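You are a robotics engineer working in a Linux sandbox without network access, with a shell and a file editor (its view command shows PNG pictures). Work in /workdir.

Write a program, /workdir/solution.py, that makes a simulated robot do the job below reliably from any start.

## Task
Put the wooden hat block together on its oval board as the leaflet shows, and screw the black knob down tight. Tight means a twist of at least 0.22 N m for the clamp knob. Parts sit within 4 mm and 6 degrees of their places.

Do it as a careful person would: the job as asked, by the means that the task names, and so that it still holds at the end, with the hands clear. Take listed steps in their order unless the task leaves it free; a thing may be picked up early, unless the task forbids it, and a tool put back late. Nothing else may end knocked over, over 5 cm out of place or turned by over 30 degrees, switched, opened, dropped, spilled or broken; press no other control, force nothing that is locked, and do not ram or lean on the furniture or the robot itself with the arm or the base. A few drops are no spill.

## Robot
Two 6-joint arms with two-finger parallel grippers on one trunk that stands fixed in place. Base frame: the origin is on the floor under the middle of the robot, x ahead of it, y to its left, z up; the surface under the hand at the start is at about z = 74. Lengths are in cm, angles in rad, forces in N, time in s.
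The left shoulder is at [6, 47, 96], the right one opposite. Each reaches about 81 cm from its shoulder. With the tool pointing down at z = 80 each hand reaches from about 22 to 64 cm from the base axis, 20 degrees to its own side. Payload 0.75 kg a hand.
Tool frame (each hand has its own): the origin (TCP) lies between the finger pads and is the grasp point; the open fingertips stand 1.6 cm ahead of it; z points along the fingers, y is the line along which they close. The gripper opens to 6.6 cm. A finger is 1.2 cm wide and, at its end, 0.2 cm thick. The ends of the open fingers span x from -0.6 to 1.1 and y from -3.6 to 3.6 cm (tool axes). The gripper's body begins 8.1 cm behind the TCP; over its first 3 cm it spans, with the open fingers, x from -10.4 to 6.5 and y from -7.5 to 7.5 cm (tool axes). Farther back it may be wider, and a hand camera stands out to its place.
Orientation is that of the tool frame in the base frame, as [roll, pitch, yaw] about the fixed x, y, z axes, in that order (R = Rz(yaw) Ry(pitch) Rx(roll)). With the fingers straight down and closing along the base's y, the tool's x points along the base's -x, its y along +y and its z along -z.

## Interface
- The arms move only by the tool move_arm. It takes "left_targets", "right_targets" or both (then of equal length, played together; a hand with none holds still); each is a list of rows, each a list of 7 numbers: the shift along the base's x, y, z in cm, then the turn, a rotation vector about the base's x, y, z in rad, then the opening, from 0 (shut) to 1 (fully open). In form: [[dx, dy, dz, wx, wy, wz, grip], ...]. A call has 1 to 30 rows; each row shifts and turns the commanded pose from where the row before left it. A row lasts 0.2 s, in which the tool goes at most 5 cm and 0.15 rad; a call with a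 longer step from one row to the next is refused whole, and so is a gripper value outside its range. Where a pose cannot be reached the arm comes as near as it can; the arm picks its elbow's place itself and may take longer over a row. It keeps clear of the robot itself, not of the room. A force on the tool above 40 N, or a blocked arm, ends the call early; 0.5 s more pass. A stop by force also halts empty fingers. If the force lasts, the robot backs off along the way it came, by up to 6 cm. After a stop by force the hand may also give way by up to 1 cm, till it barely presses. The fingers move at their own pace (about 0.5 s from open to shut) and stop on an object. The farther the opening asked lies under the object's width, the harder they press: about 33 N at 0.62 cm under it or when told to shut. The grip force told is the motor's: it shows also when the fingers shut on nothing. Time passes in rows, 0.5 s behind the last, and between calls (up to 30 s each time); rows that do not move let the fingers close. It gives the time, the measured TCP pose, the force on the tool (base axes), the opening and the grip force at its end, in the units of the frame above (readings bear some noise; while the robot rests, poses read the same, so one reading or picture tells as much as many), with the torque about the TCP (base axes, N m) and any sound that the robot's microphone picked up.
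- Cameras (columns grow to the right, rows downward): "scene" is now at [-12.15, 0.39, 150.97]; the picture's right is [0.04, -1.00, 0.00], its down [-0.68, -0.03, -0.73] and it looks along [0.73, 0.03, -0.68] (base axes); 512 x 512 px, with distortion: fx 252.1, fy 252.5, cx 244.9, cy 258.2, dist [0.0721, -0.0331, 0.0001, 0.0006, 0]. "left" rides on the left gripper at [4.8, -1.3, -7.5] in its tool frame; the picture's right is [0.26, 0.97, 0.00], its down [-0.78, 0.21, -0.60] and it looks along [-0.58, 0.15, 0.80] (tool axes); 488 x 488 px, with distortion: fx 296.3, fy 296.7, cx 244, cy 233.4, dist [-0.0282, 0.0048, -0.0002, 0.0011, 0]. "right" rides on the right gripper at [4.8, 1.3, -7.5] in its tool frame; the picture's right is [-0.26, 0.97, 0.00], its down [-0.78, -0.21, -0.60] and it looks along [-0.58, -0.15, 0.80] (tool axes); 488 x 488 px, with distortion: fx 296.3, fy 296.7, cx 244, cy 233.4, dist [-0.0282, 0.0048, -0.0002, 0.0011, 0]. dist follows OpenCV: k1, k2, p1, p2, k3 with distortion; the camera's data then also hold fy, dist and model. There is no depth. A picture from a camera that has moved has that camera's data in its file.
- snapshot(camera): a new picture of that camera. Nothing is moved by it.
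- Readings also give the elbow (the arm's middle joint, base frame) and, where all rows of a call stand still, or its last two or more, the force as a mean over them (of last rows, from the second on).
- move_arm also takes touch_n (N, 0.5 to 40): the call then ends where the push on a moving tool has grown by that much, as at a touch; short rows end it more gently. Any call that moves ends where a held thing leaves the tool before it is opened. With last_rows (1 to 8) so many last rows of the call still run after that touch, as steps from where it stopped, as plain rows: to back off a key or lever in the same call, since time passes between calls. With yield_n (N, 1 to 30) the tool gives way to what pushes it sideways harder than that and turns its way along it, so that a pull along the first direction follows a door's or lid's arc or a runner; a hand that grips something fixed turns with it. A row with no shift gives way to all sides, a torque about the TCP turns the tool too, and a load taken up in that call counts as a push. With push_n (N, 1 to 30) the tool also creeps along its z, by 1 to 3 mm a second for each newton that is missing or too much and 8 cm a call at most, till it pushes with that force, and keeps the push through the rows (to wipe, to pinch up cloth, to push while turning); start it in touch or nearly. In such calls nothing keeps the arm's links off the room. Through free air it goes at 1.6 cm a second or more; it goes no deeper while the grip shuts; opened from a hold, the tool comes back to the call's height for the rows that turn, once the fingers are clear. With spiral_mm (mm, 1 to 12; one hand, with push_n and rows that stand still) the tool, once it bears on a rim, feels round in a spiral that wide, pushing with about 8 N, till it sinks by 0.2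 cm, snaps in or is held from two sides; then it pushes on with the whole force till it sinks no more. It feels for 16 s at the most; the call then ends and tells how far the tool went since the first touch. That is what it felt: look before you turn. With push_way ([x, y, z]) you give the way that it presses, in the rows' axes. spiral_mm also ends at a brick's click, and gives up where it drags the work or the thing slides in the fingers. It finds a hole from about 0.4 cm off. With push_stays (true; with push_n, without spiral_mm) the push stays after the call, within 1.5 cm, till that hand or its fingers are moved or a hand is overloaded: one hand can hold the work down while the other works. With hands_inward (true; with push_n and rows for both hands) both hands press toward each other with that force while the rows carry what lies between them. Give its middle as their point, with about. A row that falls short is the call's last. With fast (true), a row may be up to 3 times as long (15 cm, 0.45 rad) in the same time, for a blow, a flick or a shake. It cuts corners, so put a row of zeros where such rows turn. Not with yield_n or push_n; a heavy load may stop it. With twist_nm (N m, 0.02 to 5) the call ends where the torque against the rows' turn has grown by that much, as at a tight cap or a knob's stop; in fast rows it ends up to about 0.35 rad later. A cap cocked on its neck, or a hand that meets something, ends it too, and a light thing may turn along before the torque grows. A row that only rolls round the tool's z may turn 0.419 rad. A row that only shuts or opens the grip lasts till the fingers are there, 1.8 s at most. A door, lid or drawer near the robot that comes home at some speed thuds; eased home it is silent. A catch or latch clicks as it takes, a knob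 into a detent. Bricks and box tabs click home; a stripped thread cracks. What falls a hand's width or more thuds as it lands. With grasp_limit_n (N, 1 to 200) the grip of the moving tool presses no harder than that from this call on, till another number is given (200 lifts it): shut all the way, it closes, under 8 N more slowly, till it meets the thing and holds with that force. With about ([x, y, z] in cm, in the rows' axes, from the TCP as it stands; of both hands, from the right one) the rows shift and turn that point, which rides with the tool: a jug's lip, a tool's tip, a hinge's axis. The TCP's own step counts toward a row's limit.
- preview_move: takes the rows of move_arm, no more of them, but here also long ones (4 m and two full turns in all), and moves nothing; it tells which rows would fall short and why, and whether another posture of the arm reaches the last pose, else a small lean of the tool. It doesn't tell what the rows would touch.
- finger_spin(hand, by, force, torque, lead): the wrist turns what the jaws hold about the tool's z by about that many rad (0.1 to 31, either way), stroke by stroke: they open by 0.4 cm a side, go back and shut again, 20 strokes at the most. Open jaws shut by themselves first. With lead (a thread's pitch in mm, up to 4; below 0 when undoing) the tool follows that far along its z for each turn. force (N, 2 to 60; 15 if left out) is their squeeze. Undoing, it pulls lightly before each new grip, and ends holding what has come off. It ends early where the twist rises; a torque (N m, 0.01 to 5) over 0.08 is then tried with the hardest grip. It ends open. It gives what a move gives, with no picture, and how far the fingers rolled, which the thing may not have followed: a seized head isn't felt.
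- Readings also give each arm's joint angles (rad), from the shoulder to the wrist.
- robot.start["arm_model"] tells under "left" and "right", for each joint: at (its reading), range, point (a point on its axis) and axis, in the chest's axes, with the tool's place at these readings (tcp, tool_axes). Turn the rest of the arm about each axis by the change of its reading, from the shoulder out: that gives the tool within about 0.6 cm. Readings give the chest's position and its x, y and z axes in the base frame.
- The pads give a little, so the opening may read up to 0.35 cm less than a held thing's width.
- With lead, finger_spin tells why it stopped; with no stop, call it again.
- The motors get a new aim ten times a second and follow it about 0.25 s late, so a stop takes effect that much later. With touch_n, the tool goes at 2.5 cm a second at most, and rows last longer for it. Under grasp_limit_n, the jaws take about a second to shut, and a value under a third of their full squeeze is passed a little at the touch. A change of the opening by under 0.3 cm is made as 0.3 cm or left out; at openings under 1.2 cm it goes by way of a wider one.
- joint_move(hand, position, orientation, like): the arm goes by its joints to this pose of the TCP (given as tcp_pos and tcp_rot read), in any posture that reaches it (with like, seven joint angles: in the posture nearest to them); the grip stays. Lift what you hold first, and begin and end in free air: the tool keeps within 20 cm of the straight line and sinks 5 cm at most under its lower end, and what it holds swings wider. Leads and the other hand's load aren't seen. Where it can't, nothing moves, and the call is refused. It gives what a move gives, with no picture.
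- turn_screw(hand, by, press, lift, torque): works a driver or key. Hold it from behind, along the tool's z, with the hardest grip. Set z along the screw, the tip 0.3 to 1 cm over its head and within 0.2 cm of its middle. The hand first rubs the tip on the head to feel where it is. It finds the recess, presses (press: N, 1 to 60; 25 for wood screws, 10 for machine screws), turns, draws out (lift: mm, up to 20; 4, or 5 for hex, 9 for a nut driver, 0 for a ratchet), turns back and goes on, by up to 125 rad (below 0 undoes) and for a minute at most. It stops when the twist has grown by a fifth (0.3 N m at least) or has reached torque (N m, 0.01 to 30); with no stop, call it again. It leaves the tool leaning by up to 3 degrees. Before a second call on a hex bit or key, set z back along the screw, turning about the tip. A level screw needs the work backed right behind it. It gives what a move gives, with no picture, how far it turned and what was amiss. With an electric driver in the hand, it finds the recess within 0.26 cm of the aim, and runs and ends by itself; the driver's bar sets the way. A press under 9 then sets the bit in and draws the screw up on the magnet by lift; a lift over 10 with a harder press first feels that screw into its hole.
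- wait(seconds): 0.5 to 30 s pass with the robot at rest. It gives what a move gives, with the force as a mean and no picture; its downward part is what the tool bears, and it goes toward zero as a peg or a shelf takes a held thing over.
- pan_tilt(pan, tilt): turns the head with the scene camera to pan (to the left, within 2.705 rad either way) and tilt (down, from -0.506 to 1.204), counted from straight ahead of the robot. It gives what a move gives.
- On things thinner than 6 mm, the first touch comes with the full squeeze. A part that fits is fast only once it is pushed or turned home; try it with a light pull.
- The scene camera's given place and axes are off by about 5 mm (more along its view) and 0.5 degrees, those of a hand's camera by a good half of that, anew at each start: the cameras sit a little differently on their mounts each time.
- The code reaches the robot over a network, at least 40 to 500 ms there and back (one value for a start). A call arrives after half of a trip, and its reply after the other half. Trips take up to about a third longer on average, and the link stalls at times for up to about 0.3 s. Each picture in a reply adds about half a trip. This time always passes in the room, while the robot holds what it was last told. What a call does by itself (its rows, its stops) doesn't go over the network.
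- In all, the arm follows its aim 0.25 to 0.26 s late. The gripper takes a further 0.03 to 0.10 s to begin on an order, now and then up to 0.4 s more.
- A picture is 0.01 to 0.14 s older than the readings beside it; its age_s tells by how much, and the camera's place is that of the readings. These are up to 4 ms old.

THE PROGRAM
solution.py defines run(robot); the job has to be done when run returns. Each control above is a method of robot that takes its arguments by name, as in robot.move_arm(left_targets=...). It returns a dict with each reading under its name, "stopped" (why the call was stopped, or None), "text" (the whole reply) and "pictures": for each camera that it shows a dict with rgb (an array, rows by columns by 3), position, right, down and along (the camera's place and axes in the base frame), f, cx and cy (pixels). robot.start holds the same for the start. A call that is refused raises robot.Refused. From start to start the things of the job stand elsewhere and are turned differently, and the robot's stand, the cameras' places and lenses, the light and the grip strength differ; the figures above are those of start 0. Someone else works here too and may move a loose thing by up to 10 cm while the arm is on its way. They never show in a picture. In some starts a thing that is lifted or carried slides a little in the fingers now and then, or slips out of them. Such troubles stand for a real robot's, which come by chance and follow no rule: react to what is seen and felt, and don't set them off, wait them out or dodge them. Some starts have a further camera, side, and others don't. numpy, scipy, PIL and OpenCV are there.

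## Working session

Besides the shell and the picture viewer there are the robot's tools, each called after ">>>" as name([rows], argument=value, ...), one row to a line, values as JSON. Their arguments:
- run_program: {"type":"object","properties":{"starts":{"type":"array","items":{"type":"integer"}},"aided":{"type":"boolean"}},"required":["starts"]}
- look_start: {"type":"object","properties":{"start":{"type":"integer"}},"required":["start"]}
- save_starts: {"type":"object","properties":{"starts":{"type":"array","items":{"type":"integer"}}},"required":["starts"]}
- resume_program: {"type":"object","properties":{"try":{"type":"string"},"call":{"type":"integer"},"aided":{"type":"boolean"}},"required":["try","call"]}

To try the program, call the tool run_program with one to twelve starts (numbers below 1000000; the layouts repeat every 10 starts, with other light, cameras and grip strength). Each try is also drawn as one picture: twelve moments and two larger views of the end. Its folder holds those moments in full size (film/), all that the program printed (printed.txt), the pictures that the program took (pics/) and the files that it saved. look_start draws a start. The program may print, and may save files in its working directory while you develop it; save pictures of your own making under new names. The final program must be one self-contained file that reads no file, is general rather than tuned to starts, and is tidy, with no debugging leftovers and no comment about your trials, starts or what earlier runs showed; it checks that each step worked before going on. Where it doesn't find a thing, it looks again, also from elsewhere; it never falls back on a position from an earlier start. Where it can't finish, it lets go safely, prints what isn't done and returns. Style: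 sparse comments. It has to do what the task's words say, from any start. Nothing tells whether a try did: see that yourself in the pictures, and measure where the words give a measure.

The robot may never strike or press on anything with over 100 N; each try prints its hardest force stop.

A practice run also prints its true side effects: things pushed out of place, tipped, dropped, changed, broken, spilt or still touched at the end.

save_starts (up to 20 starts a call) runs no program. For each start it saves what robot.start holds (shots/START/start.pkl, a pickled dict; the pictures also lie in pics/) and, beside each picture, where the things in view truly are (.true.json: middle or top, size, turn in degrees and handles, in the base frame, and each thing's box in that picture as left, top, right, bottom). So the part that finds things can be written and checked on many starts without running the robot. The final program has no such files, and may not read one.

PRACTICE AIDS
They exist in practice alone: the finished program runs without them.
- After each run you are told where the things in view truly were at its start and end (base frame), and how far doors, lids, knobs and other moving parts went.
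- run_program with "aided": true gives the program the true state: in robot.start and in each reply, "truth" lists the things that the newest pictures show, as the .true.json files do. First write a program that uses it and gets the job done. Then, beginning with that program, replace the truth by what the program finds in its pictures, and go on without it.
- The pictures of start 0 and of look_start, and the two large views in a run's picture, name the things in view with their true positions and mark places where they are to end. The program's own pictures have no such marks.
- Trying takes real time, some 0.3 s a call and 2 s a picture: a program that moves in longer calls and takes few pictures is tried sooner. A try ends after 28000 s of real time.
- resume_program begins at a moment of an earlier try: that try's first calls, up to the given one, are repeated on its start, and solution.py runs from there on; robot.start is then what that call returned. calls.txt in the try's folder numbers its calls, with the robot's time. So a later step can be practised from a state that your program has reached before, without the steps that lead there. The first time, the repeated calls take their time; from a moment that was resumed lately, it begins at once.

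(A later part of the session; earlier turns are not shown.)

```bash
cd /workdir/dev; sed -n 1,480p src/4_job.py
```

```text
# ---------------------------------------------------------------- finding things

FIXED = [1e-3] * 3 + [1e-4] * 3
MOUNT = [0.3, 0.3, 0.4] + [0.005] * 3
FREE = np.array([0.2, 0.2, 0.2, 0.03, 0.03, 0.03])
SETTLING = np.array([0.2, 0.2, 0.15, 0.01, 0.01, 0.025])
SEATED = np.array([0.15, 0.15, 0.02, 0.001, 0.001, 0.015])
FLAT = np.array([1, 1, 0, 0, 0, 1])
KNOB = "knob 1"
# Kept clear while the arms are not yet calibrated.
ROOM_OF_ROD = Shape().convex(level(circle(12), 0), level(circle(12), ROD_TOP))

# Ways to lie once fallen over: the axis of the fall and its angle in quarter turns.
FALLS = dict(side=((0, -1), (0, 1)), end=((1, -1), (1, 1), (0, 1), (0, -1)), centre=((0, 1), (1, 1)),
             knob=((0, 0.41), (0, 2)))


def attitudes(kind):
    """Every way that a part may stand or lie on a level top, in steps of its turn."""
    span, steps = TURNS[kind]
    fallen = [about(2, np.arange(24) * np.pi / 12) @ about(axis, quarters * np.pi / 2) for axis, quarters in FALLS.get(kind, ())]
    return np.vstack([about(2, np.arange(steps) * span / steps), *fallen])


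class Watcher:
    """Keeps the belief up with the readings and the pictures."""

    def __init__(self, robot):
        self.robot, self.reply = robot, robot.start
        self.belief, self.gains, self.mounts, self.edge = Belief(), {}, {}, None
        self.seated, self.dropped, self.refuted, self.last_seen, self.checked = {}, set(), [], {}, True
        self.scene, self.scene_before, self.hunted, self.calibrated = None, None, set(), set()
        self.arms = {hand: Arm(self, hand) for hand in HANDS}
        self.lenses = {hand: Shot(robot.start["pictures"][hand], hand, self.gains) for hand in HANDS}
        for hand in HANDS:
            self.belief.add_arm(hand, backward(hand, self.reading(hand)))
            self.mounts[hand] = inv(self.reading(hand)) @ self.lenses[hand].given
            tool = self.belief.pose(hand)
            self.belief.put(hand + " camera", tool @ self.mounts[hand], MOUNT, hand)
            for finger in ("finger", "thumb"):
                self.belief.put(f"{finger} {hand}", tool, [0.005] * 3 + [3e-4] * 3, hand)
        self.belief.put("head", np.eye(4), FIXED)
        self.belief.put("scene camera", np.eye(4), [0.4, 0.4, 0.7] + [0.008] * 3, "head")
        self.take(robot.start)
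        for hand in HANDS:
            self.sight_fingers(self.lenses[hand], hand)

    def reading(self, hand):
        turn = Rotation.from_euler("xyz", self.reply[hand + "_tcp_rot"])
        return frame(turn.as_matrix(), self.reply[hand + "_tcp_pos"])

    def take(self, reply):
        self.reply = reply
        for hand, arm in self.arms.items():
            self.belief.moved(hand, backward(hand, self.reading(hand)), arm.load)
            for finger, sign in (("finger", 1), ("thumb", -1)):
                self.belief.local[f"{finger} {hand}"] = frame(p=(0, sign * arm.width / 2, 0))

    def call(self, control, **arguments):
        self.take(getattr(self.robot, control)(**arguments))
        return self.reply

    def look(self, camera):
        shot = Shot(self.robot.snapshot(camera=camera)["pictures"][camera], camera, self.gains)
        if camera in HANDS:
            self.belief.moved(camera, backward(camera, shot.given @ inv(self.mounts[camera])), self.arms[camera].load)
        else:
            self.belief.local["head"] = shot.given
        return shot

    # ------------------------------------------------------------ what is known

    def lost(self):
        return [name for name in PARTS if name not in self.belief.local]

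    def loose(self):
        return [name for name in PARTS if name in self.belief.local and name not in self.seated]

    def lose(self, name):
        self.last_seen[name] = self.belief.pose(name)[:2, 3]
        self.belief.forget(name)
        self.seated.pop(name, None)
        self.hunted.discard(name)

    def free_seats(self, kind):
        taken = [k for name, k in self.seated.items() if kind_of(name) == kind]
        return [k for k in range(len(seats_of(kind))) if k not in taken]

    def seat_pose(self, kind, k):
        return self.belief.pose("board") @ seats_of(kind)[k]

    def miss(self, name, k):
        """How far a part is from a seat, in the seat's axes."""
        return gap(inv(self.seat_pose(kind_of(name), k)) @ self.belief.pose(name), np.eye(4))

    def nearest_seat(self, name):
        return min(self.free_seats(kind_of(name)), key=lambda k: norm(self.miss(name, k)))

    def in_place(self, name):
        miss = self.miss(name, self.seated[name])
        if name == KNOB:
            return norm(miss[:2]) < 0.4 and miss[2] < 1.1 and norm(miss[3:5]) < 0.1
        return norm(miss[:3]) < 0.35 and norm(miss[3:]) < (0.06 if kind_of(name) == "bar" else 0.085)

    def on_table(self, xy, margin):
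        return np.all(xy @ self.edge[:, :2].T + self.edge[:, 2] < -margin, -1)

    def terrain(self, *without, built=False):
        """What stands in the way now, or once the brim and the crown are built."""
        things = [(SHAPES[kind_of(name)], self.belief.pose(name)) for name in bodies(self.belief)
                  if name not in without and self.belief.carrier[name] not in HANDS]
        if len(self.calibrated) < 2 and "board" in self.belief.local:
            things.append((ROOM_OF_ROD, self.belief.pose("board")))
        return Terrain(things + [(SHAPES[kind], self.seat_pose(kind, k)) for kind in PAIRS for k in (0, 1) if built])

    # ------------------------------------------------------------ within one picture

    def observe(self, shot, names, widest=10.0):
        """Updates the belief by those of the things that show where expected. Gives them, and those amiss."""
        names, amiss = [name for name in names if name in self.belief.local], set()
        while names:
            belief, shares = fit(self.belief, shot, names, widest)
            poor = [name for name, (share, count) in shares.items() if share < (0.55 if count > 25 else 0.4)]
            if not poor:
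                self.belief = belief
                return {name for name, (_, count) in shares.items() if count > 15}, amiss
            worst = min(poor, key=lambda name: shares[name][0])
            names.remove(worst)
            if shares[worst][1] > 25:
                amiss.add(worst)
        return set(), amiss

    def trials(self, shot, name, poses, sigma, carrier=None):
        """Fits a thing from each of several poses. Gives (merit, belief) of those that hold, best first."""
        results = []
        for pose in poses:
            belief = copy.deepcopy(self.belief)
            belief.put(name, pose, sigma, carrier)
            belief, shares = fit(belief, shot, [name, *self.seated] if name == "board" else [name], 8)
            count = sum(count for _, count in shares.values())
            share = sum(share * count for share, count in shares.values()) / max(count, 1)
            if share > 0.6 and count > 15:
                colour = 0.6 if name in self.dropped else looks_right(belief, shot, name)
                if colour > 0.45:
                    results.append((share + colour, belief))
        return sorted(results, key=lambda result: -result[0])

    def candidates(self, shot, name, count, at=None, radius=None):
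        """Poses that a thing may have by its colour, anywhere on the table or near a point."""
        step = 1.5 if name in ("board", "leaflet", "hat") and at is None else 0.8
        spots = grid((15, -90), (100, 90), step) if at is None else disc(at, radius, step)
        spots = spots[self.on_table(spots, -8 if name == "hat" else 0)]
        return search(self.belief, shot, name, spots, count) if len(spots) else []

    def landings(self, name, shots, at, radius, count):
        """Poses that a part may have come to rest in near a point, on the table or on other things, by these pictures."""
        shape, terrain, spots = SHAPES[kind_of(name)], self.terrain(name), disc(at, radius, 0.9)
        spots, maps, likely = spots[self.on_table(spots, 0)], [], 0
        if not len(spots):
            return []
        for shot in shots:
            back = inv(self.belief.pose(shot.camera))
            fresh = 0.15 + 0.85 * changes(shot, self.scene_before) if shot is self.scene else 0.55
            colours = colour_map(self.belief, shot, kind_of(name), name, norm(apply(back, np.r_[at[:2], TABLE])), fresh)
            P = np.array([np.c_[spots, terrain.height(spots, margin) + shape.core[2] / 2 + 0.7] for margin in (0, 3)])
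            likely += sample(cv2.blur(colours[..., 0], (5, 5)), shot.pixels(apply(back, P)), 0).max(0)
            maps.append((shot, colours, back))
        spots, R = spots[np.argsort(-likely)[:250]], attitudes(kind_of(name))
        poses = terrain.bear(shape, np.tile(R, (len(spots), 1, 1)), np.repeat(spots, len(R), 0))
        scores = np.prod([0.15 + appearance(shot, colours, shape, back @ poses) for shot, colours, back in maps], 0)
        return distinct(poses, scores, count, 1.3, 0.3)

    def find_table(self, shot):
        spots = grid((10, -100), (96, 100), 1.0)
        uv = shot.pixels(apply(inv(self.belief.pose(shot.camera)), level(spots, TABLE)))
        green = np.uint8(sample(likeness(shot.image, "table"), uv[:, None], 0).reshape(201, -1) > 0.7)
        green = cv2.morphologyEx(green, cv2.MORPH_OPEN, np.ones((4, 4)))
        labels = (cv2.connectedComponents(cv2.dilate(green, np.ones((19, 7))))[1] * green).ravel()
        if green.sum() < 1500:
            raise Trouble("the table is not in sight")
        self.edge = ConvexHull(spots[labels == np.bincount(labels[labels > 0]).argmax()]).equations

    def find_board(self, shot):
        """Finds the board roughly; one that has been moved is taken to be turned only a little."""
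        poses, known = self.candidates(shot, "board", 4), "board" in self.belief.local
        if known:
            R = self.belief.pose("board")[:3, :3]
            poses = [frame(about(2, turn) @ R, pose[:3, 3]) for pose in poses[:2] for turn in np.linspace(-0.6, 0.6, 9)]
        found = self.trials(shot, "board", poses, RESTING)
        if not found:
            raise Trouble("the board is not in sight")
        self.belief, self.checked = found[0][1], not known
        self.belief.loosen("board", RESTING * (0.3, 0.3, 0, 0, 0, 2))

    def sight_board(self, shot, doubt):
        """Finds the board exactly by its rim and pins, when its turn may be off by so much."""
        believed = self.belief.pose("board")
        poses = [frame(about(2, turn) @ believed[:3, :3], pose[:3, 3])
                 for pose in self.candidates(shot, "board", 1, believed[:3, 3], 6)
                 for turn in grid([-doubt], [doubt], 0.08)[:, 0]]
        found = self.trials(shot, "board", poses, RESTING * (1, 1, 1, 1, 1, 0.3))
        if not found or found[0][0] < 1.5 - 0.02 * len(self.seated):
            return False
        self.belief.sighted("board", shot.camera, inv(found[0][1].pose(shot.camera)) @ found[0][1].pose("board"))
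        return "board" in self.observe(shot, ["board", *self.seated])[0]

    def sight_fingers(self, shot, hand):
        """Finds how a hand's camera sits, from the fingers in its picture."""
        results = []
        for d in ((0, 0, 0), *np.eye(3) * 0.4, *np.eye(3) * -0.4):
            belief = copy.deepcopy(self.belief)
            belief.put(shot.camera, belief.pose(hand) @ shifted(self.mounts[hand], d), MOUNT, hand)
            belief, shares = fit(belief, shot, [f"finger {hand}", f"thumb {hand}"], 14)
            results.append((sum(share for share, _ in shares.values()), belief))
        self.belief = max(results, key=lambda result: result[0])[1]

    def gather(self, shot):
        """Finds lost parts that stand on the table, the surest first."""
        names, offers = [name for name in self.lost() if name not in self.dropped], []
        terrain = self.terrain("leaflet", "hat")
        for kind, name in {kind_of(name): name for name in names}.items():
            for pose in self.candidates(shot, name, 8):
                refuted = any(kind == other and norm(pose[:2, 3] - xy) < 3 for other, xy in self.refuted)
                if not refuted and terrain.sunk(apply(pose, SHAPES[kind].skin)) < 0.2:
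                    offers += [(kind, merit - looks_right(belief, shot, name), belief.pose(name))
                               for merit, belief in self.trials(shot, name, [pose], RESTING)]
        while offers and names:
            scored = []
            for kind, share, pose in offers:
                for name in [name for name in names if kind_of(name) == kind][:1]:
                    self.belief.put(name, pose, RESTING)
                    scored.append((share * looks_right(self.belief, shot, name), name, pose))
                    self.belief.forget(name)
            score, name, pose = max(scored, key=lambda offer: offer[0], default=(0, None, None))
            if score < 0.42:
                break
            self.belief.put(name, pose, RESTING)
            names.remove(name)

    def inspect(self, shot, name):
        """Finds a loose part exactly in a hand's picture, where it is believed or near there."""
        pose, fallen = self.belief.pose(name), name in self.dropped
        turns = np.arange(8) * np.pi / 4 if kind_of(name) == "end" and not fallen else [0]
        found = self.trials(shot, name, [frame(about(2, t) @ pose[:3, :3], pose[:3, 3]) for t in turns],
                            FREE * 2 if fallen else RESTING * 0.6)
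        if not fallen and (not found or found[0][0] < 1.45):
            found += self.trials(shot, name, self.candidates(shot, name, 8, pose[:3, 3], 12), RESTING * 0.6)
        merit, belief = max(found, key=lambda result: result[0], default=(0, None))
        if merit < 1.3:
            self.refuted.append((kind_of(name), pose[:2, 3]))
            self.lose(name)
            raise Trouble(f"the {title(name)} is not where it was")
        self.belief = belief

    def spot(self, shot, name, at):
        """Finds a part in any attitude near a point, in a hand's picture. Gives whether it did."""
        self.observe(shot, ["board", *self.seated])
        shape, terrain = SHAPES[kind_of(name)], self.terrain(name, "leaflet", "hat")
        found = [belief for merit, belief in self.trials(shot, name, self.landings(name, [self.scene, shot], at, 16, 30), FREE * 4)
                 if merit > 1.38 and terrain.sunk(apply(belief.pose(name), 0.85 * shape.skin + 0.15 * shape.core)) < 0.3]
        if not found:
            return False
        self.belief = found[0]
        pose, k = self.belief.pose(name), self.nearest_seat(name)
        if norm(self.miss(name, k)[:2]) < 0.6 and norm(self.miss(name, k)[3:]) < 0.15:
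            self.belief.put(name, pose, SETTLING, "board")
            self.seated[name], self.checked = k, False
            self.dropped.discard(name)
        elif pose[2, 2] > 0.997 and pose[2, 3] < TABLE + 0.8:
            upright = frame(about(2, np.arctan2(pose[1, 0], pose[0, 0])), np.r_[pose[:2, 3], TABLE])
            self.belief.put(name, upright, RESTING * 0.6)
            self.dropped.discard(name)
        return True

    def refit(self, shot, arm):
        """Looks for the load all over the fingers if it does not show well where it was."""
        def share(belief):
            return fit(belief, shot, [name])[1].get(name, (0, 0))[0]

        name, pivot = arm.load, frame(p=PINCH)
        least = share(self.belief)
        if least < 0.9:
            tool, held = arm.pose(), self.belief.local[name]
            poses = [tool @ pivot @ frame(about(1, pitch), (x, 0, z)) @ inv(pivot) @ held
                     for pitch in (0, -0.15, 0.15, -0.35, 0.35, -0.6, 0.6)
                     for x, z in ((0, 0), (0, 0.6), (0.7, 0), (-0.7, 0), (0, -0.6), (0, 1.2))]
            poses += [tool @ held @ frame(about(2, turn)) for turn in (-0.33, -0.17, 0.17, 0.33)]
            for _, belief in self.trials(shot, name, poses, FREE * (2, 0.5, 2, 1, 3, 1), arm.hand)[:3]:
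                if share(belief) > least + 0.04:
                    self.belief, least = belief, share(belief)

    def watch(self, arm):
        """Measures how the load sits in the fingers. Gives how many more things of the board show than are amiss."""
        name, shot = arm.load, self.look(arm.hand)
        self.belief.loosen(name, FREE * 0.5)
        self.belief.loosen("board", RESTING * 0.04)
        for other in self.seated:
            self.belief.loosen(other, SEATED * (0.3 if kind_of(other) in HEAVY else 0.05))
        self.refit(shot, arm)
        seen, amiss = self.observe(shot, [name, "board", *self.seated])
        if name not in seen:
            raise Trouble(f"the {title(name)} sits oddly in the fingers")
        return len(seen - {name}) - len(amiss - {name})

    def gauge(self, shot, name, k, least=0.6):
        """Measures how a part sits at a seat, down or still hanging. Gives whether it shows there."""
        seat = self.seat_pose(kind_of(name), k)
        aside, best = self.miss(name, k) * FLAT if name in self.belief.local else np.zeros(6), (least, None)
        for height in (0.7, 0, 1.4) if name == KNOB else (0, 0.8, 1.6, 2.4):
            belief = copy.deepcopy(self.belief)
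            belief.put(name, seat @ nudge(frame(p=height * UP), aside), SETTLING, "board")
            belief, shares = fit(belief, shot, [name])
            share, count = shares.get(name, (0, 0))
            merit = share - 0.15 * (height > 0 and name != KNOB)
            if count > 20 and merit > best[0]:
                best = merit, belief
        if best[1] is None:
            return False
        self.belief = best[1]
        miss = self.miss(name, k)
        if name != KNOB and miss[2] < 0.35 and norm(miss[3:5]) < 0.05:
            self.belief.put(name, self.seat_pose(kind_of(name), k) @ nudge(np.eye(4), miss * FLAT), SEATED, "board")
            self.observe(shot, ["board", *self.seated])
        return True


# ---------------------------------------------------------------- looking round

class Scout(Watcher):
    """Moves the head and the empty hands to see things."""

    def __init__(self, robot):
        super().__init__(robot)
        self.chance = np.random.default_rng(0)

    def clear_view(self):
        """Swings both hands aside at their height, and aims the head at the table."""
        for hand, arm in self.arms.items():
            arm.rise(max(0, 104 - arm.pose()[2, 3]), 3)
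            arm.glide(PARKED[hand], 3)
            arm.restate()
        self.call("pan_tilt", pan=0.0, tilt=0.9)

    def park(self, but=None):
        for hand, arm in self.arms.items():
            if hand != but and norm(gap(arm.pose(), PARKED[hand])[:3]) > 4:
                arm.opening = OPEN
                arm.travel(PARKED[hand])
                if not arm.in_step:
                    arm.restate()

    def work_with(self, hand):
        self.park(but=hand)
        return self.arms[hand]

    def survey(self):
        """Checks the whole table with the head's camera and finds what has moved."""
        self.park()
        shot = self.scene = self.look("scene")
        if self.edge is None:
            self.find_table(shot)
        if self.scene_before is None or self.checked and not self.dropped:
            self.scene_before = shot
        for name in ("leaflet", "hat"):
            if name not in self.belief.local:
                for pose in self.candidates(shot, name, 1):
                    self.belief.put(name, pose, RESTING)
        if "board" not in self.observe(shot, ["board", *self.seated])[0]:
            self.find_board(shot)
        for name in self.loose():
            if self.belief.carrier[name] is None and name not in self.dropped and in_view(self.belief, shot, name) > 0.5:
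                found = self.trials(shot, name, [self.belief.pose(name)], RESTING * 0.5)
                if not found or looks_right(found[0][1], shot, name) < 0.55:
                    self.lose(name)
                else:
                    self.belief.put(name, found[0][1].pose(name), RESTING * 0.5)
        self.gather(shot)

    def viewpoints(self, hand, target, distances):
        """Clear tool poses from which the hand's camera sees a point beyond the fingers, with their costs."""
        ways = np.meshgrid(np.arange(24) * np.pi / 12, np.arange(-0.3, 0.75, 0.15), distances)
        azimuth, lean, distance = np.reshape(ways, (3, -1))
        R, mount = about(2, azimuth) @ about(1, -lean) @ DOWN, self.mounts[hand]
        sight = unit(mount[:3, :3] @ (0, -0.25, 1))
        T = frame(R, target - (R @ sight) * distance[:, None] - R @ mount[:3, 3])
        cost = strain(self.belief.solve(hand, T)) + (lean - 0.2) ** 2 + 0.05 * np.abs(distance - distances[0])
        clear = np.isfinite(cost) & (headroom(self.terrain(), hand, T, OPEN, 3) < -3)
        return T[clear], cost[clear]

    def views(self, target, distances, focus=None):
        """Pictures of a point by either hand, the nearer one first, from where a part in focus shows well."""
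        for hand in sorted(HANDS, key=lambda hand: norm(self.arms[hand].pose()[:3, 3] - target)):
            arm, (T, cost) = self.arms[hand], self.viewpoints(hand, target, distances)
            if len(T):
                cost += 0.3 * norm(arm.solve(T) - arm.aim) + 0.3 * self.chance.random(len(T))
                if focus in self.belief.local:
                    T, cost = (values[np.argsort(cost)[:90:3]] for values in (T, cost))
                    cost -= [8 * in_view(self.belief.posed(hand, q), self.lenses[hand], focus) for q in arm.solve(T)]
                self.work_with(hand).opening = OPEN
                arm.travel(T[cost.argmin()])
                yield self.look(hand)

    def overviews(self, focus=None):
        """Pictures in which the board has been found."""
        for shot in self.views(self.belief.pose("board")[:3, 3] + 5 * UP, [27, 22, 32], focus):
            self.belief.loosen("board", RESTING * 0.1)
            if "board" in self.observe(shot, ["board", *self.seated])[0] or self.sight_board(shot, 0.4):
                yield shot

    def circle_board(self, arm):
        """Learns an arm's offsets from pictures of the board in unlike postures."""
        used, good = [], 0
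        while good < 4 and len(used) < good + 3:
            T, cost = self.viewpoints(arm.hand, self.belief.pose("board")[:3, 3], [30, 26, 36])
            if not len(T):
                break
            q = arm.solve(T)
            novelty = np.min([norm((q - old) * (1, 1, 1, 2, 1.5, 0.6)) for old in used], 0) if used else 0
            used.append(q[np.argmin(cost - 1.5 * novelty + 0.3 * self.chance.random(len(T)))])
            arm.travel(arm.pose(used[-1]))
            shot = self.look(arm.hand)
            if good == 0:
                self.sight_fingers(shot, arm.hand)
            good += self.sight_board(shot, 1.5 if self.belief.spread("board")[5] > 0.2 else 0.24)
        if good < 3:
            raise Trouble(f"the {arm.hand} hand's camera does not see the board")

    def calibrate(self, hand):
        """Calibrates an arm, and keeps the result only if the board has stood still meanwhile."""
        arm = self.work_with(hand)
        before = copy.deepcopy(self.belief)
        try:
            self.circle_board(arm)
            self.park()
            if fit(before.posed(hand, arm.q), self.look("scene"), ["board"], 1)[1].get("board", [0])[0] < 0.65:
                raise Trouble("the board has been moved")
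        except Trouble:
            self.belief = before.posed(hand, arm.q)
            raise
        self.calibrated.add(hand)

    def hunt(self, name):
        """Looks for a lost part with the hands' cameras: where the head's camera suggests, in its seats, and all round."""
        self.hunted.add(name)
        self.dropped.add(name)
        last = self.last_seen.get(name, self.belief.pose("board")[:2, 3])
        for guess in self.landings(name, [self.scene], last, 22 if name in self.last_seen else 70, 1):
            self.belief.put(name, guess, FREE)
            try:
                for shot in self.views(apply(guess, SHAPES[kind_of(name)].core), [27, 22, 32], name):
                    if self.spot(shot, name, guess[:2, 3]):
                        return
            except Trouble:
                self.belief.forget(name)
                raise
            self.belief.forget(name)
        for shot in self.overviews():
            for k in self.free_seats(kind_of(name))[:2]:
                if self.gauge(shot, name, k, 0.75):
                    self.seated[name], self.checked = k, False
                    return self.dropped.discard(name)
        spots = grid((33, -60), (69, 60), 20)
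        spots = np.r_[[last], spots[self.on_table(spots, 0)]]
        for at in spots[np.argsort(norm(spots - last))]:
            for shot in itertools.islice(self.views(np.r_[at, TABLE + 2], [30, 25, 36]), 1):
                if self.spot(shot, name, at):
                    return
        raise Trouble(f"a {title(name)} is nowhere to be seen")


# ---------------------------------------------------------------- planning

Plan = collections.namedtuple("Plan", "cost hand grasp stop", defaults=(np.inf, None, None, None))


def shortlist(costs):
    """A few of each hand's cheapest grasps."""
    return [Plan(cost[i], hand, i) for hand, cost in zip(HANDS, costs)
```

```bash
cd /workdir/dev; sed -n 481,969p src/4_job.py
```

```text
            for i in np.argsort(cost)[:12:2] if np.isfinite(cost[i])]


class Planner(Scout):
    """Chooses parts, hands, grasps and stops on the way."""

    def takes(self, name, terrain):
        """The cost, for either hand, of each grasp of a part where it stands."""
        G, widths, own, _ = GRASPS[kind_of(name)]
        poses = self.belief.pose(name) @ G
        return np.array([own + rate(self.belief, terrain, hand, poses, widths + 1.6, 2.5) for hand in HANDS])

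    def gives(self, kind, k, terrain):
        """The cost, for either hand, of each grasp of a part at its seat."""
        G, widths, own, square = GRASPS[kind]
        costs = np.full((2, len(G)), np.inf)
        for cost, hand in zip(costs, HANDS):
            cost[square] = own[square] + rate(self.belief, terrain, hand, self.seat_pose(kind, k) @ G[square],
                                              widths[square] + 0.7, ENTRY[kind] + 3, LET_GO[kind])
        return costs

    def by_stop(self, name, k, takes, gives, terrain, margin=2.5, held=None):
        """The best plan that stands a part on the table in one grasp, to go on to its seat in another."""
        kind, here = kind_of(name), self.belief.pose(name)[:3, 3]
        G, spots = GRASPS[kind][0], grid((26, -70), (70, 70), 3.0)
        stops = frame(about(2, np.arange(12) * np.pi / 6)[:, None], level(spots, TABLE)).reshape(-1, 4, 4)
        skin = apply(stops, SHAPES[kind].skin[::3]) * (1, 1, 0) + TABLE * UP
        clear = terrain.shortfall(skin, np.zeros(skin.shape[1]), margin) < 0.1
        stops = stops[self.on_table(skin[..., :2], 3).all(1) & clear]
        if not (takes and gives and len(stops)):
            return Plan()
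        down = np.array([way.cost + rate(self.belief, terrain, way.hand, stops @ (G[way.grasp] if held is None else held),
                                         OPEN if held is None else 0, 6, 0 if held is None else 1) for way in takes])
        up = np.array([way.cost + rate(self.belief, terrain, way.hand, stops @ G[way.grasp], OPEN, 6) for way in gives])
        detour = norm(stops[:, :3, 3] - here) + norm(stops[:, :3, 3] - self.seat_pose(kind, k)[:3, 3])
        total = down.min(0) + up.min(0).clip(max=np.inf if held is None else 20) + 0.02 * detour + 3
        j = total.argmin()
        return takes[down[:, j].argmin()]._replace(cost=total[j], stop=stops[j])

    def plan(self, name, k, aside=False):
        """The cheapest way to bring a part to a seat, or only aside to a roomy place."""
        terrain = self.terrain(name)
        takes, gives = self.takes(name, terrain), self.gives(kind_of(name), k, terrain)
        if aside:
            return self.by_stop(name, k, shortlist(takes), shortlist(gives), self.terrain(built=True), 4)
        side, i = np.unravel_index(np.argmin(takes + gives), takes.shape)
        plans = [Plan((takes + gives)[side, i], HANDS[side], i)]
        if plans[0].cost > takes.min() + gives.min() + 5:
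            plans.append(self.by_stop(name, k, shortlist(takes), shortlist(gives), terrain))
        return min(plans, key=lambda plan: plan.cost)

    def can_move(self, name):
        return np.isfinite(self.plan(name, self.free_seats(kind_of(name))[0], aside=True).cost)

    def choose(self, kind):
        """The part to go on with, its seat, and whether it only has to go aside for now."""
        loose = self.loose()
        if kind in ("side", "end"):
            later = self.terrain(*loose, built=True)
            for name in loose:
                hemmed = list(SEATS).index(kind_of(name)) > list(SEATS).index(kind) and np.isinf(self.takes(name, later)).all()
                if hemmed and self.can_move(name):
                    return name, 0, True
        names = [name for name in loose if kind_of(name) == kind]
        costs = {(name, k): self.plan(name, k).cost for name in names for k in self.free_seats(kind)}

        def with_partner(pair):
            others = [min(cost, 50) for (name, k), cost in costs.items() if name != pair[0] and k != pair[1]]
            return costs[pair] + 1.001 * min(others, default=0)

        if np.isfinite(min(costs.values())):
            return *min(costs, key=with_partner), False
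        for name, other in itertools.product(names, loose):
            blocked = np.isinf(self.takes(name, self.terrain(name))).all()
            if blocked and np.isfinite(self.takes(name, self.terrain(name, other))).any() and self.can_move(other):
                return other, 0, True
        raise Trouble(f"no {TITLES[kind]} is within reach")


# ---------------------------------------------------------------- handling the parts

# Pieces go in a little clear of the brim; the crown's are then pressed out against it, to leave room within.
CLEAR_OF_BRIM = dict(short=(0.08, 0), side=(0, 0.5), end=(-0.2, 0))
OUTWARD = dict(side=(0, -0.95, 0, 0, 0, 0), end=(0.55, 0, 0, 0, 0, 0))
# Tries at a seat: steps along it, steps away from the side that caught, and cant.
ATTEMPTS = {None: [(0, 0, 0), (0, 0, 0), (1, 0, 0), (-1, 0, 0), (0, 1, 0), (0, -1, 0)],
            "short": [(0, 0, 0), (0.5, 1, 0), (0, 0, 0), (0.5, -1, 0), (-1, 0, 0), (1, 0, 0)],
            "end": [(0, 0, 0), (0, 0, 0), (0, 0, 1), (0, 0, -1), (0, 0, 0)]}
# Where a fingertip pushes down a part that hangs between the others.
PUSH_AT = dict(end=((-0.6, 0, 8.4),), centre=((2.7, 0, 8.4), (-2.7, 0, 8.4)))


def over(T, height):
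    """A tool pose raised within the plane of its pads."""
    return shifted(T, height * unit(UP - T[2, 1] * T[:3, 1]))


class Builder(Planner):
    """Takes parts up, puts them down and seats them."""

    def __init__(self, robot):
        super().__init__(robot)
        self.faults, self.mended, self.twist = set(), collections.Counter(), 0.0

    def stand_off(self, hand, T):
        """A clear pose behind a grasp, from which the camera sees the place between the fingers."""
        poses = np.array([shifted(T @ frame(p=(x, 0, -back)), up * UP) for x, back, up in
                          ((3, 9, 0), (2, 7, 1), (0, 8, 1), (0, 5, 3), (0, 2, 5), (0, 0, 6))])
        good = np.isfinite(strain(self.belief.solve(hand, poses), 0.5))
        good &= headroom(self.terrain(), hand, poses, OPEN, 1) < -0.7
        return poses[good.argmax() if good.any() else -1]

    def approach(self, name, k, aside):
        """Brings a hand just over its grasp, going by pictures. Gives the plan, and how far over it is."""
        (G, widths), seen_from = GRASPS[kind_of(name)][:2], None
        for _ in range(6):
            plan = self.plan(name, k, aside)
            if not np.isfinite(plan.cost):
                raise Trouble(f"the {title(name)} is out of reach")
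            arm, before = self.work_with(plan.hand), self.belief.pose(name)
            T = before @ G[plan.grasp]
            if seen_from != plan.hand:
                arm.opening = OPEN
                arm.travel(self.stand_off(plan.hand, T))
                self.inspect(self.look(plan.hand), name)
                seen_from = plan.hand if norm(gap(before, self.belief.pose(name))[:3]) < 2.5 else None
                continue
            arm.opening = min(OPEN, widths[plan.grasp] + 1.6)
            above = headroom(self.terrain(), plan.hand, T[None], widths[plan.grasp] - 2)[0].clip(1, 4) + 0.9
            arm.travel(over(T, above + 0.6))
            arm.settle(over(T, above), 0.2, 1)
            if name in self.observe(self.look(plan.hand), [name])[0]:
                return plan, above
            seen_from = None
        raise Trouble(f"the {title(name)} does not keep still")

    def pick(self, name, plan, above):
        arm, (G, width) = self.arms[plan.hand], (field[plan.grasp] for field in GRASPS[kind_of(name)][:2])
        T, opening = self.belief.pose(name) @ G, arm.opening
        if norm(gap(over(T, above), arm.pose())[:2]) > 0.2:
            arm.settle(over(T, above), 0.2)
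        arm.glide(T, 0.6)
        if norm(gap(T, arm.pose())[:3]) > 0.7:
            raise Trouble(f"the fingers met something at the {title(name)}")
        arm.grip(0)
        if abs(arm.width + 0.15 - width) > 0.6:
            arm.grip(opening)
            raise Trouble(f"the grasp of the {title(name)} failed")
        arm.load, arm.span = name, width
        self.dropped.discard(name)
        off = gap(inv(arm.pose()) @ self.belief.pose(name) @ G, np.eye(4)) * (1, 0, 1, 0, 1, 0)
        self.belief.put(name, arm.pose() @ nudge(np.eye(4), off) @ inv(G), FREE, arm.hand)
        arm.rise(2.5, 1.0)
        self.watch(arm)
        return arm

    def tool_for(self, arm, pose, above=0.0):
        return shifted(pose, above * UP) @ inv(self.belief.local[arm.load])

    def let_go(self, arm, pose, sigma, carrier=None):
        name, arm.load = arm.load, None
        self.belief.put(name, pose, sigma, carrier)
        wide = min(OPEN, arm.span + 1.5)
        arm.grip(wide if headroom(self.terrain(), arm.hand, arm.pose()[None], wide)[0] < 0.2 else arm.span + 0.8)
        arm.rise(4.5, 1.0)

    def set_down(self, arm, pose):
        arm.travel(self.tool_for(arm, pose, 2.0))
        with contextlib.suppress(Trouble):
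            self.watch(arm)
        arm.settle(self.tool_for(arm, pose, 1.0), 0.3, 2)
        arm.glide(self.tool_for(arm, pose, -0.2), 0.5)
        self.let_go(arm, pose, RESTING * 0.5)

    def opening_for(self, kind, k):
        """Where a part goes in, against its seat: clear of the brim and midway between the crown's sides."""
        offset = np.r_[CLEAR_OF_BRIM.get(kind, (0, 0)), 0, 0, 0, 0].astype(float)
        if kind in ("end", "centre", "bar"):
            back = inv(self.seat_pose(kind, k))
            faces = [apply(back @ self.belief.pose(name), [(-5, 2.684, 5), (5, 2.684, 5)]) for name in ("side 1", "side 2")]
            slope, middle = np.mean([np.polyfit(face[:, 0], face[:, 1], 1) for face in faces], 0)
            offset[[1, 5]] = middle if kind == "end" else 0, slope
        return offset

    def aim_for(self, arm, k, above, aside):
        kind = kind_of(arm.load)
        return self.tool_for(arm, self.seat_pose(kind, k) @ nudge(np.eye(4), self.opening_for(kind, k) + aside), above)

    def lookouts(self, arm, goal):
        """Clear poses, at or near this one, from which the board shows past the load."""
        def rating(T):
            return prospect(self.belief.posed(arm.hand, arm.solve(T)), self.lenses[arm.hand], ["board", *self.seated])

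        if rating(goal) > 0.8:
            yield goal
        poses = shifted(goal, grid((-9, -9, 0), (9, 9, 6), 3))
        poses = poses[np.isfinite(strain(arm.solve(poses), 0.5)) & (arm.need(self.terrain(arm.load), poses) < 1)]
        yield from poses[np.argsort([0.05 * norm(gap(T, goal)) - rating(T) for T in poses])[:2]]

    def line_up(self, arm, k, above, aside):
        """Holds the load exactly over its seat, going by pictures."""
        for _ in range(3):
            arm.settle(self.aim_for(arm, k, above, aside), 0.1)
            if self.watch(arm) < 0:
                raise Trouble("the board is not where it was")
            miss = self.miss(arm.load, k) - self.opening_for(kind_of(arm.load), k) - aside
            if norm(miss[:2]) + 6 * abs(miss[5]) < 0.14 and abs(miss[2] - above) < 0.4:
                break

    def enter(self, arm, k, aside, cant):
        """Starts the load into its seat: straight, or canted with one edge first to part the crown's sides."""
        entry = ENTRY[kind_of(arm.load)]
        ways = [(1.1, -0.45, 1), (-0.45, -0.45, 1), (-0.8, 0.35, 1), (-1.8, 0.1, 0)] if cant else [(1.1, 0, 0), (-1.2, 0, 0)]
        ways = [(entry + z, aside + cant * np.array([0, y, 0, -0.14 * roll, 0, 0])) for z, y, roll in ways]
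        self.line_up(arm, k, *ways[0])
        arm.glide([self.aim_for(arm, k, *way) for way in ways[1:]], 0.35)
        self.watch(arm)
        return self.miss(arm.load, k)[2] < entry - 0.6

    def lower(self, arm, k, aside):
        """Lets the load down in stages, as far as the fingers can go along. Gives whether it went."""
        name, terrain = arm.load, self.terrain(arm.load)
        home = aside + np.array(OUTWARD.get(kind_of(name), [0] * 6))
        low, lower = (headroom(terrain, arm.hand, self.aim_for(arm, k, 0, way)[None], arm.span + gape)[0]
                      for way, gape in ((aside, 0), (home, 0.7)))
        low, top = max(low, 0.5), self.miss(name, k)[2]
        for height in np.linspace(top, low, int(np.ceil(max(top - low - 0.3, 0) / 2.5)) + 1)[1:]:
            arm.glide(self.aim_for(arm, k, height, aside), 0.7)
            if self.miss(name, k)[2] > height + 1.1:
                return False
        if low < 1.85:
            arm.glide([self.aim_for(arm, k, above, home) for above in (low, lower if lower > 0.3 else -0.3)], 0.4)
        self.watch(arm)
        return self.miss(name, k)[2] < max(low, lower) + (0.8 if kind_of(name) in PUSH_AT else 0)

    def insert(self, arm, k):
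        name, kind = arm.load, kind_of(arm.load)
        for lookout in self.lookouts(arm, self.aim_for(arm, k, ENTRY[kind] + 2.0, 0)):
            arm.travel(lookout)
            if self.watch(arm) > 0:
                break
        else:
            raise Trouble("the board is not where it was")
        if norm(self.miss(name, k)[:3] - (ENTRY[kind] + 2.0) * UP) > 1.5:
            arm.travel(self.aim_for(arm, k, ENTRY[kind] + 2.0, 0))
        away = 0
        for x, y, cant in ATTEMPTS.get(kind, ATTEMPTS[None]):
            aside = np.array([0.12 * x, 0.12 * y * (away or 1), 0, 0, 0, 0])
            if self.enter(arm, k, aside, cant) and (name == KNOB or self.lower(arm, k, aside)):
                break
            away = away or np.sign(self.miss(name, k)[3])
            arm.rise(max(1.0, ENTRY[kind] + 1.5 - self.miss(name, k)[2]), 0.8)
            self.watch(arm)
        else:
            raise Trouble(f"the {title(name)} does not go in")
        self.seated[name] = k
        self.let_go(arm, self.seat_pose(kind, k) @ nudge(np.eye(4), self.miss(name, k) * FLAT), SEATED, "board")
        shot = self.look(arm.hand)
        self.observe(shot, ["board", *(other for other in self.seated if other != name)])
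        if not (self.gauge(shot, name, k) and self.in_place(name)):
            self.audit(name)

    def push_down(self, name):
        """Pushes a hanging part home with the shut fingers."""
        kind, k, terrain = kind_of(name), self.seated[name], self.terrain()
        azimuth, lean = np.reshape(np.meshgrid(np.arange(24) * np.pi / 12, np.linspace(-0.5, 0.5, 7)), (2, -1))
        R, height = about(2, azimuth) @ DOWN @ about(1, lean), self.miss(name, k)[2]
        T = np.vstack([frame(R, at - R @ PINCH) for at in apply(self.seat_pose(kind, k), PUSH_AT[kind])])
        costs = np.array([rate(self.belief, terrain, hand, shifted(T, (height + 0.6) * UP), 0, 2) for hand in HANDS])
        if np.isfinite(costs).any():
            side, i = np.unravel_index(costs.argmin(), costs.shape)
            arm = self.work_with(HANDS[side])
            arm.opening = 0
            arm.travel(shifted(T[i], (height + 2) * UP))
            arm.settle(shifted(T[i], (height + 1) * UP), 0.3, 2)
            arm.glide(shifted(T[i], -0.7 * UP), 0.4)
            arm.rise(height + 3)

    def audit(self, suspect=None):
        """Checks the parts on the board, from a second side before one counts as out of place, and mends faults."""
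        doubtful, missing = set(self.seated), None
        for shot in self.overviews(suspect):
            amiss = self.observe(shot, ["board", *self.seated])[1] | {suspect}
            unseen = {name for name in doubtful & amiss if not self.gauge(shot, name, self.seated[name])}
            missing = unseen if missing is None else missing & unseen
            doubtful = {name for name in doubtful if name in missing or not self.in_place(name)}
            if not doubtful:
                break
        if missing is None:
            raise Trouble("the hands' cameras do not see the board")
        self.checked, self.faults = True, doubtful
        for name in sorted(doubtful):
            self.mended[name] += 1
            if self.mended[name] > 3 or self.twist:
                continue
            if name in missing:
                self.lose(name)
                self.dropped.add(name)
            elif kind_of(name) in PUSH_AT and self.miss(name, self.seated[name])[2] > 0.3 and self.mended[name] < 3:
                self.push_down(name)
                return self.audit(name)
            elif np.isfinite(self.plan(name, self.seated[name]).cost):
                del self.seated[name]

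    def step(self, kind):
        """Moves one part: to its seat if possible, else to a better place on the table."""
        if all(kind_of(name) != kind for name in self.loose()):
            return self.hunt(next(name for name in self.lost() if kind_of(name) == kind))
        name, k, aside = self.choose(kind)
        plan, above = self.approach(name, k, aside)
        arm = self.pick(name, plan, above)
        if plan.stop is None:
            self.insert(arm, k)
        else:
            self.set_down(arm, plan.stop)


# ---------------------------------------------------------------- the job

TURN_STEP, KNOB_GAPE = 0.135, 5.6
# Readings of the twist include the wrist's friction: what counts as resisting, as tight, and as surely tight.
FIRM, TIGHT, VERY_TIGHT = 0.18, 0.26, 0.34


class Job(Builder):
    """Builds in the leaflet's order, screws the knob down, and recovers from what goes wrong."""

    def __init__(self, robot):
        super().__init__(robot)
        self.suspect = None

    def stroke(self):
        """The hand and the longest clockwise run of grips on the knob, in the frame of its seat."""
        seat, terrain, best = self.seat_pose("knob", 0), self.terrain(KNOB), (-np.inf, None, None)
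        for hand, lean in itertools.product(HANDS, np.radians(np.arange(-30, 31, 3))):
            R = about(2, -TURN_STEP * np.arange(96)) @ DOWN @ about(1, lean)
            grips = frame(R, 0.65 * UP - R @ PINCH)
            q = self.belief.solve(hand, shifted(seat @ grips, UP))
            good = (strain(q) < 1.0) & (headroom(terrain, hand, shifted(seat @ grips, 0.4 * UP), KNOB_GAPE) < 0)
            cuts = np.nonzero(~good[1:] | ~good[:-1] | (np.abs(np.diff(q, axis=0)).max(1) > 0.3))[0] + 1
            run = max(np.split(np.arange(96), cuts), key=len)[:41]
            merit = np.log(len(run)) - 1.5 * abs(lean) - 0.5 * strain(q[run]).mean()
            if len(run) > 5 and merit > best[0]:
                best = merit, hand, grips[run]
        if best[1] is None:
            raise Trouble("no hand can turn the knob")
        return best[1:]

    def knob_height(self, hand):
        shot = self.look(hand)
        self.belief.loosen(KNOB, (0, 0, 0.08, 0, 0, 0))
        self.belief.loosen("board", RESTING * 0.1)
        if KNOB not in self.observe(shot, ["board", *self.seated])[0] or not self.in_place(KNOB):
            raise Trouble("the knob is not on the rod")
        return max(0, self.miss(KNOB, 0)[2])

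    def turn(self, arm, path, rows):
        """Turns the gripped knob along a path till it resists. Gives how many rows it went, and the twists felt."""
        twists = []
        for done in range(1, len(path), rows):
            stop = arm.play(path[done:done + rows])
            twists.append(-self.reading(arm.hand)[:3, 2] @ self.reply[arm.hand + "_moment"])
            astray = norm(gap(arm.pose(), arm.pose(arm.aim))[:2]) > 0.5
            if stop or astray or twists[-1] > VERY_TIGHT or sum(twist > FIRM for twist in twists[-3:]) > 1:
                break
        return done + rows, twists

    def tighten(self):
        """Screws the knob down stroke by stroke, till it resists in one fresh grip after another."""
        hand, grips = self.stroke()
        arm, peaks = self.work_with(hand), []

        def poses(height):
            return shifted(self.seat_pose("knob", 0) @ grips, height * UP)

        arm.opening = KNOB_GAPE
        arm.travel(poses(3.2)[0])
        for _ in range(int(70 / (len(grips) * TURN_STEP)) + 12):
            height = self.knob_height(hand)
            if height < 0.4 and (sum(peak > VERY_TIGHT for peak in peaks) >= 3 or len(peaks) >= 8):
                self.twist, self.checked = max(peaks), False
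                return
            arm.settle(poses(height + 1.7)[0], 0.25, 2)
            arm.glide(poses(height)[0], 0.7)
            arm.grip(0)
            if abs(arm.width - 3.5) > 0.4:
                arm.grip(KNOB_GAPE)
                raise Trouble("the grasp of the knob failed")
            done, twists = self.turn(arm, arm.solve(poses(height - 0.1)), 3)
            peaks = peaks + [max(twists)] if max(twists[:3]) > FIRM else []
            arm.grip(KNOB_GAPE)
            arm.rise(2.5)
            arm.play(arm.solve(poses(height + 2.5)[done - 1::-1]))
        raise Trouble("the knob does not come tight")

    def put_aside(self, arm):
        """Stands the load on a free part of the table."""
        name, kind, terrain = arm.load, kind_of(arm.load), self.terrain(arm.load)
        k, held = self.free_seats(kind)[0], inv(self.belief.local[name])
        gives = shortlist(self.gives(kind, k, terrain)) or shortlist([GRASPS[kind][2]] * 2)
        plan = self.by_stop(name, k, [Plan(0, arm.hand)], gives, terrain, held=held)
        if not np.isfinite(plan.cost):
            raise Trouble(f"there is no room to put the {title(name)} down")
        self.set_down(arm, plan.stop)

    def recover(self):
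        """Lifts the hands out of the work and empties them."""
        for arm in self.arms.values():
            name = arm.load
            if name and not arm.holds:
                arm.load = None
                k = self.nearest_seat(name)
                if norm(self.miss(name, k)[:2]) < 1.5:
                    self.belief.put(name, self.seat_pose(kind_of(name), k), SEATED, "board")
                    self.seated[name], self.suspect = k, name
                else:
                    self.lose(name)
                    self.dropped.add(name)
            if "board" in self.belief.local:
                need = arm.need(self.terrain(arm.load), arm.pose()[None])[0]
                if need > 0:
                    arm.rise(min(need, 15), 1.0)
            if arm.load:
                self.put_aside(arm)

    def advance(self):
        """Does the next thing that is needed. Gives whether all is done."""
        if "board" not in self.belief.local:
            self.clear_view()
        self.survey()
        kind = next((kind_of(name) for name in PARTS if name not in self.seated), None)
        unsought = [name for name in self.lost() if name not in self.hunted]
        if len(self.calibrated) < 2:
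            for hand in sorted(set(HANDS) - self.calibrated):
                self.calibrate(hand)
            self.checked = True
        elif unsought:
            self.hunt(unsought[0])
        elif not self.checked:
            self.audit(self.suspect)
            self.suspect = None
        elif kind:
            self.step(kind)
            self.checked &= kind != "bar"
        elif not self.twist:
            self.tighten()
        else:
            return True

    def give_up(self):
        """Lets a load down onto what is under it, and draws the hands back."""
        for arm in self.arms.values():
            with contextlib.suppress(Trouble, self.robot.Refused):
                if arm.load:
                    skin = apply(self.belief.pose(arm.load), SHAPES[kind_of(arm.load)].skin)
                    drop = self.terrain(arm.load).shortfall(skin, np.zeros(len(skin))).clip(max=0)
                    arm.glide(shifted(arm.pose(), drop * UP), 0.5)
                    self.let_go(arm, self.belief.pose(arm.load), FREE)
        with contextlib.suppress(Trouble, self.robot.Refused):
            self.park()

    def work(self):
        idle, most, shaken = 0, 0, False
        while idle < 20:
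            try:
                if shaken:
                    self.recover()
                shaken = False
                if self.advance():
                    break
            except (Trouble, self.robot.Refused) as trouble:
                print(f"Taking it up afresh: {trouble}.")
                shaken, self.checked = True, False
            idle, most = 0 if len(self.seated) > most else idle + 1, max(most, len(self.seated))
        else:
            self.give_up()
        self.report()

    def report(self):
        open_points = [f"a {title(name)} is not in its place" for name in PARTS
                       if name not in self.seated or name in self.faults]
        if self.twist < TIGHT:
            open_points.append("the knob is not known to be tight")
        print("Not done: " + "; ".join(open_points) + "." if open_points
              else f"The hat block is together, and the knob resisted {self.twist:.2f} N m.")


def run(robot):
    Job(robot).work()
```

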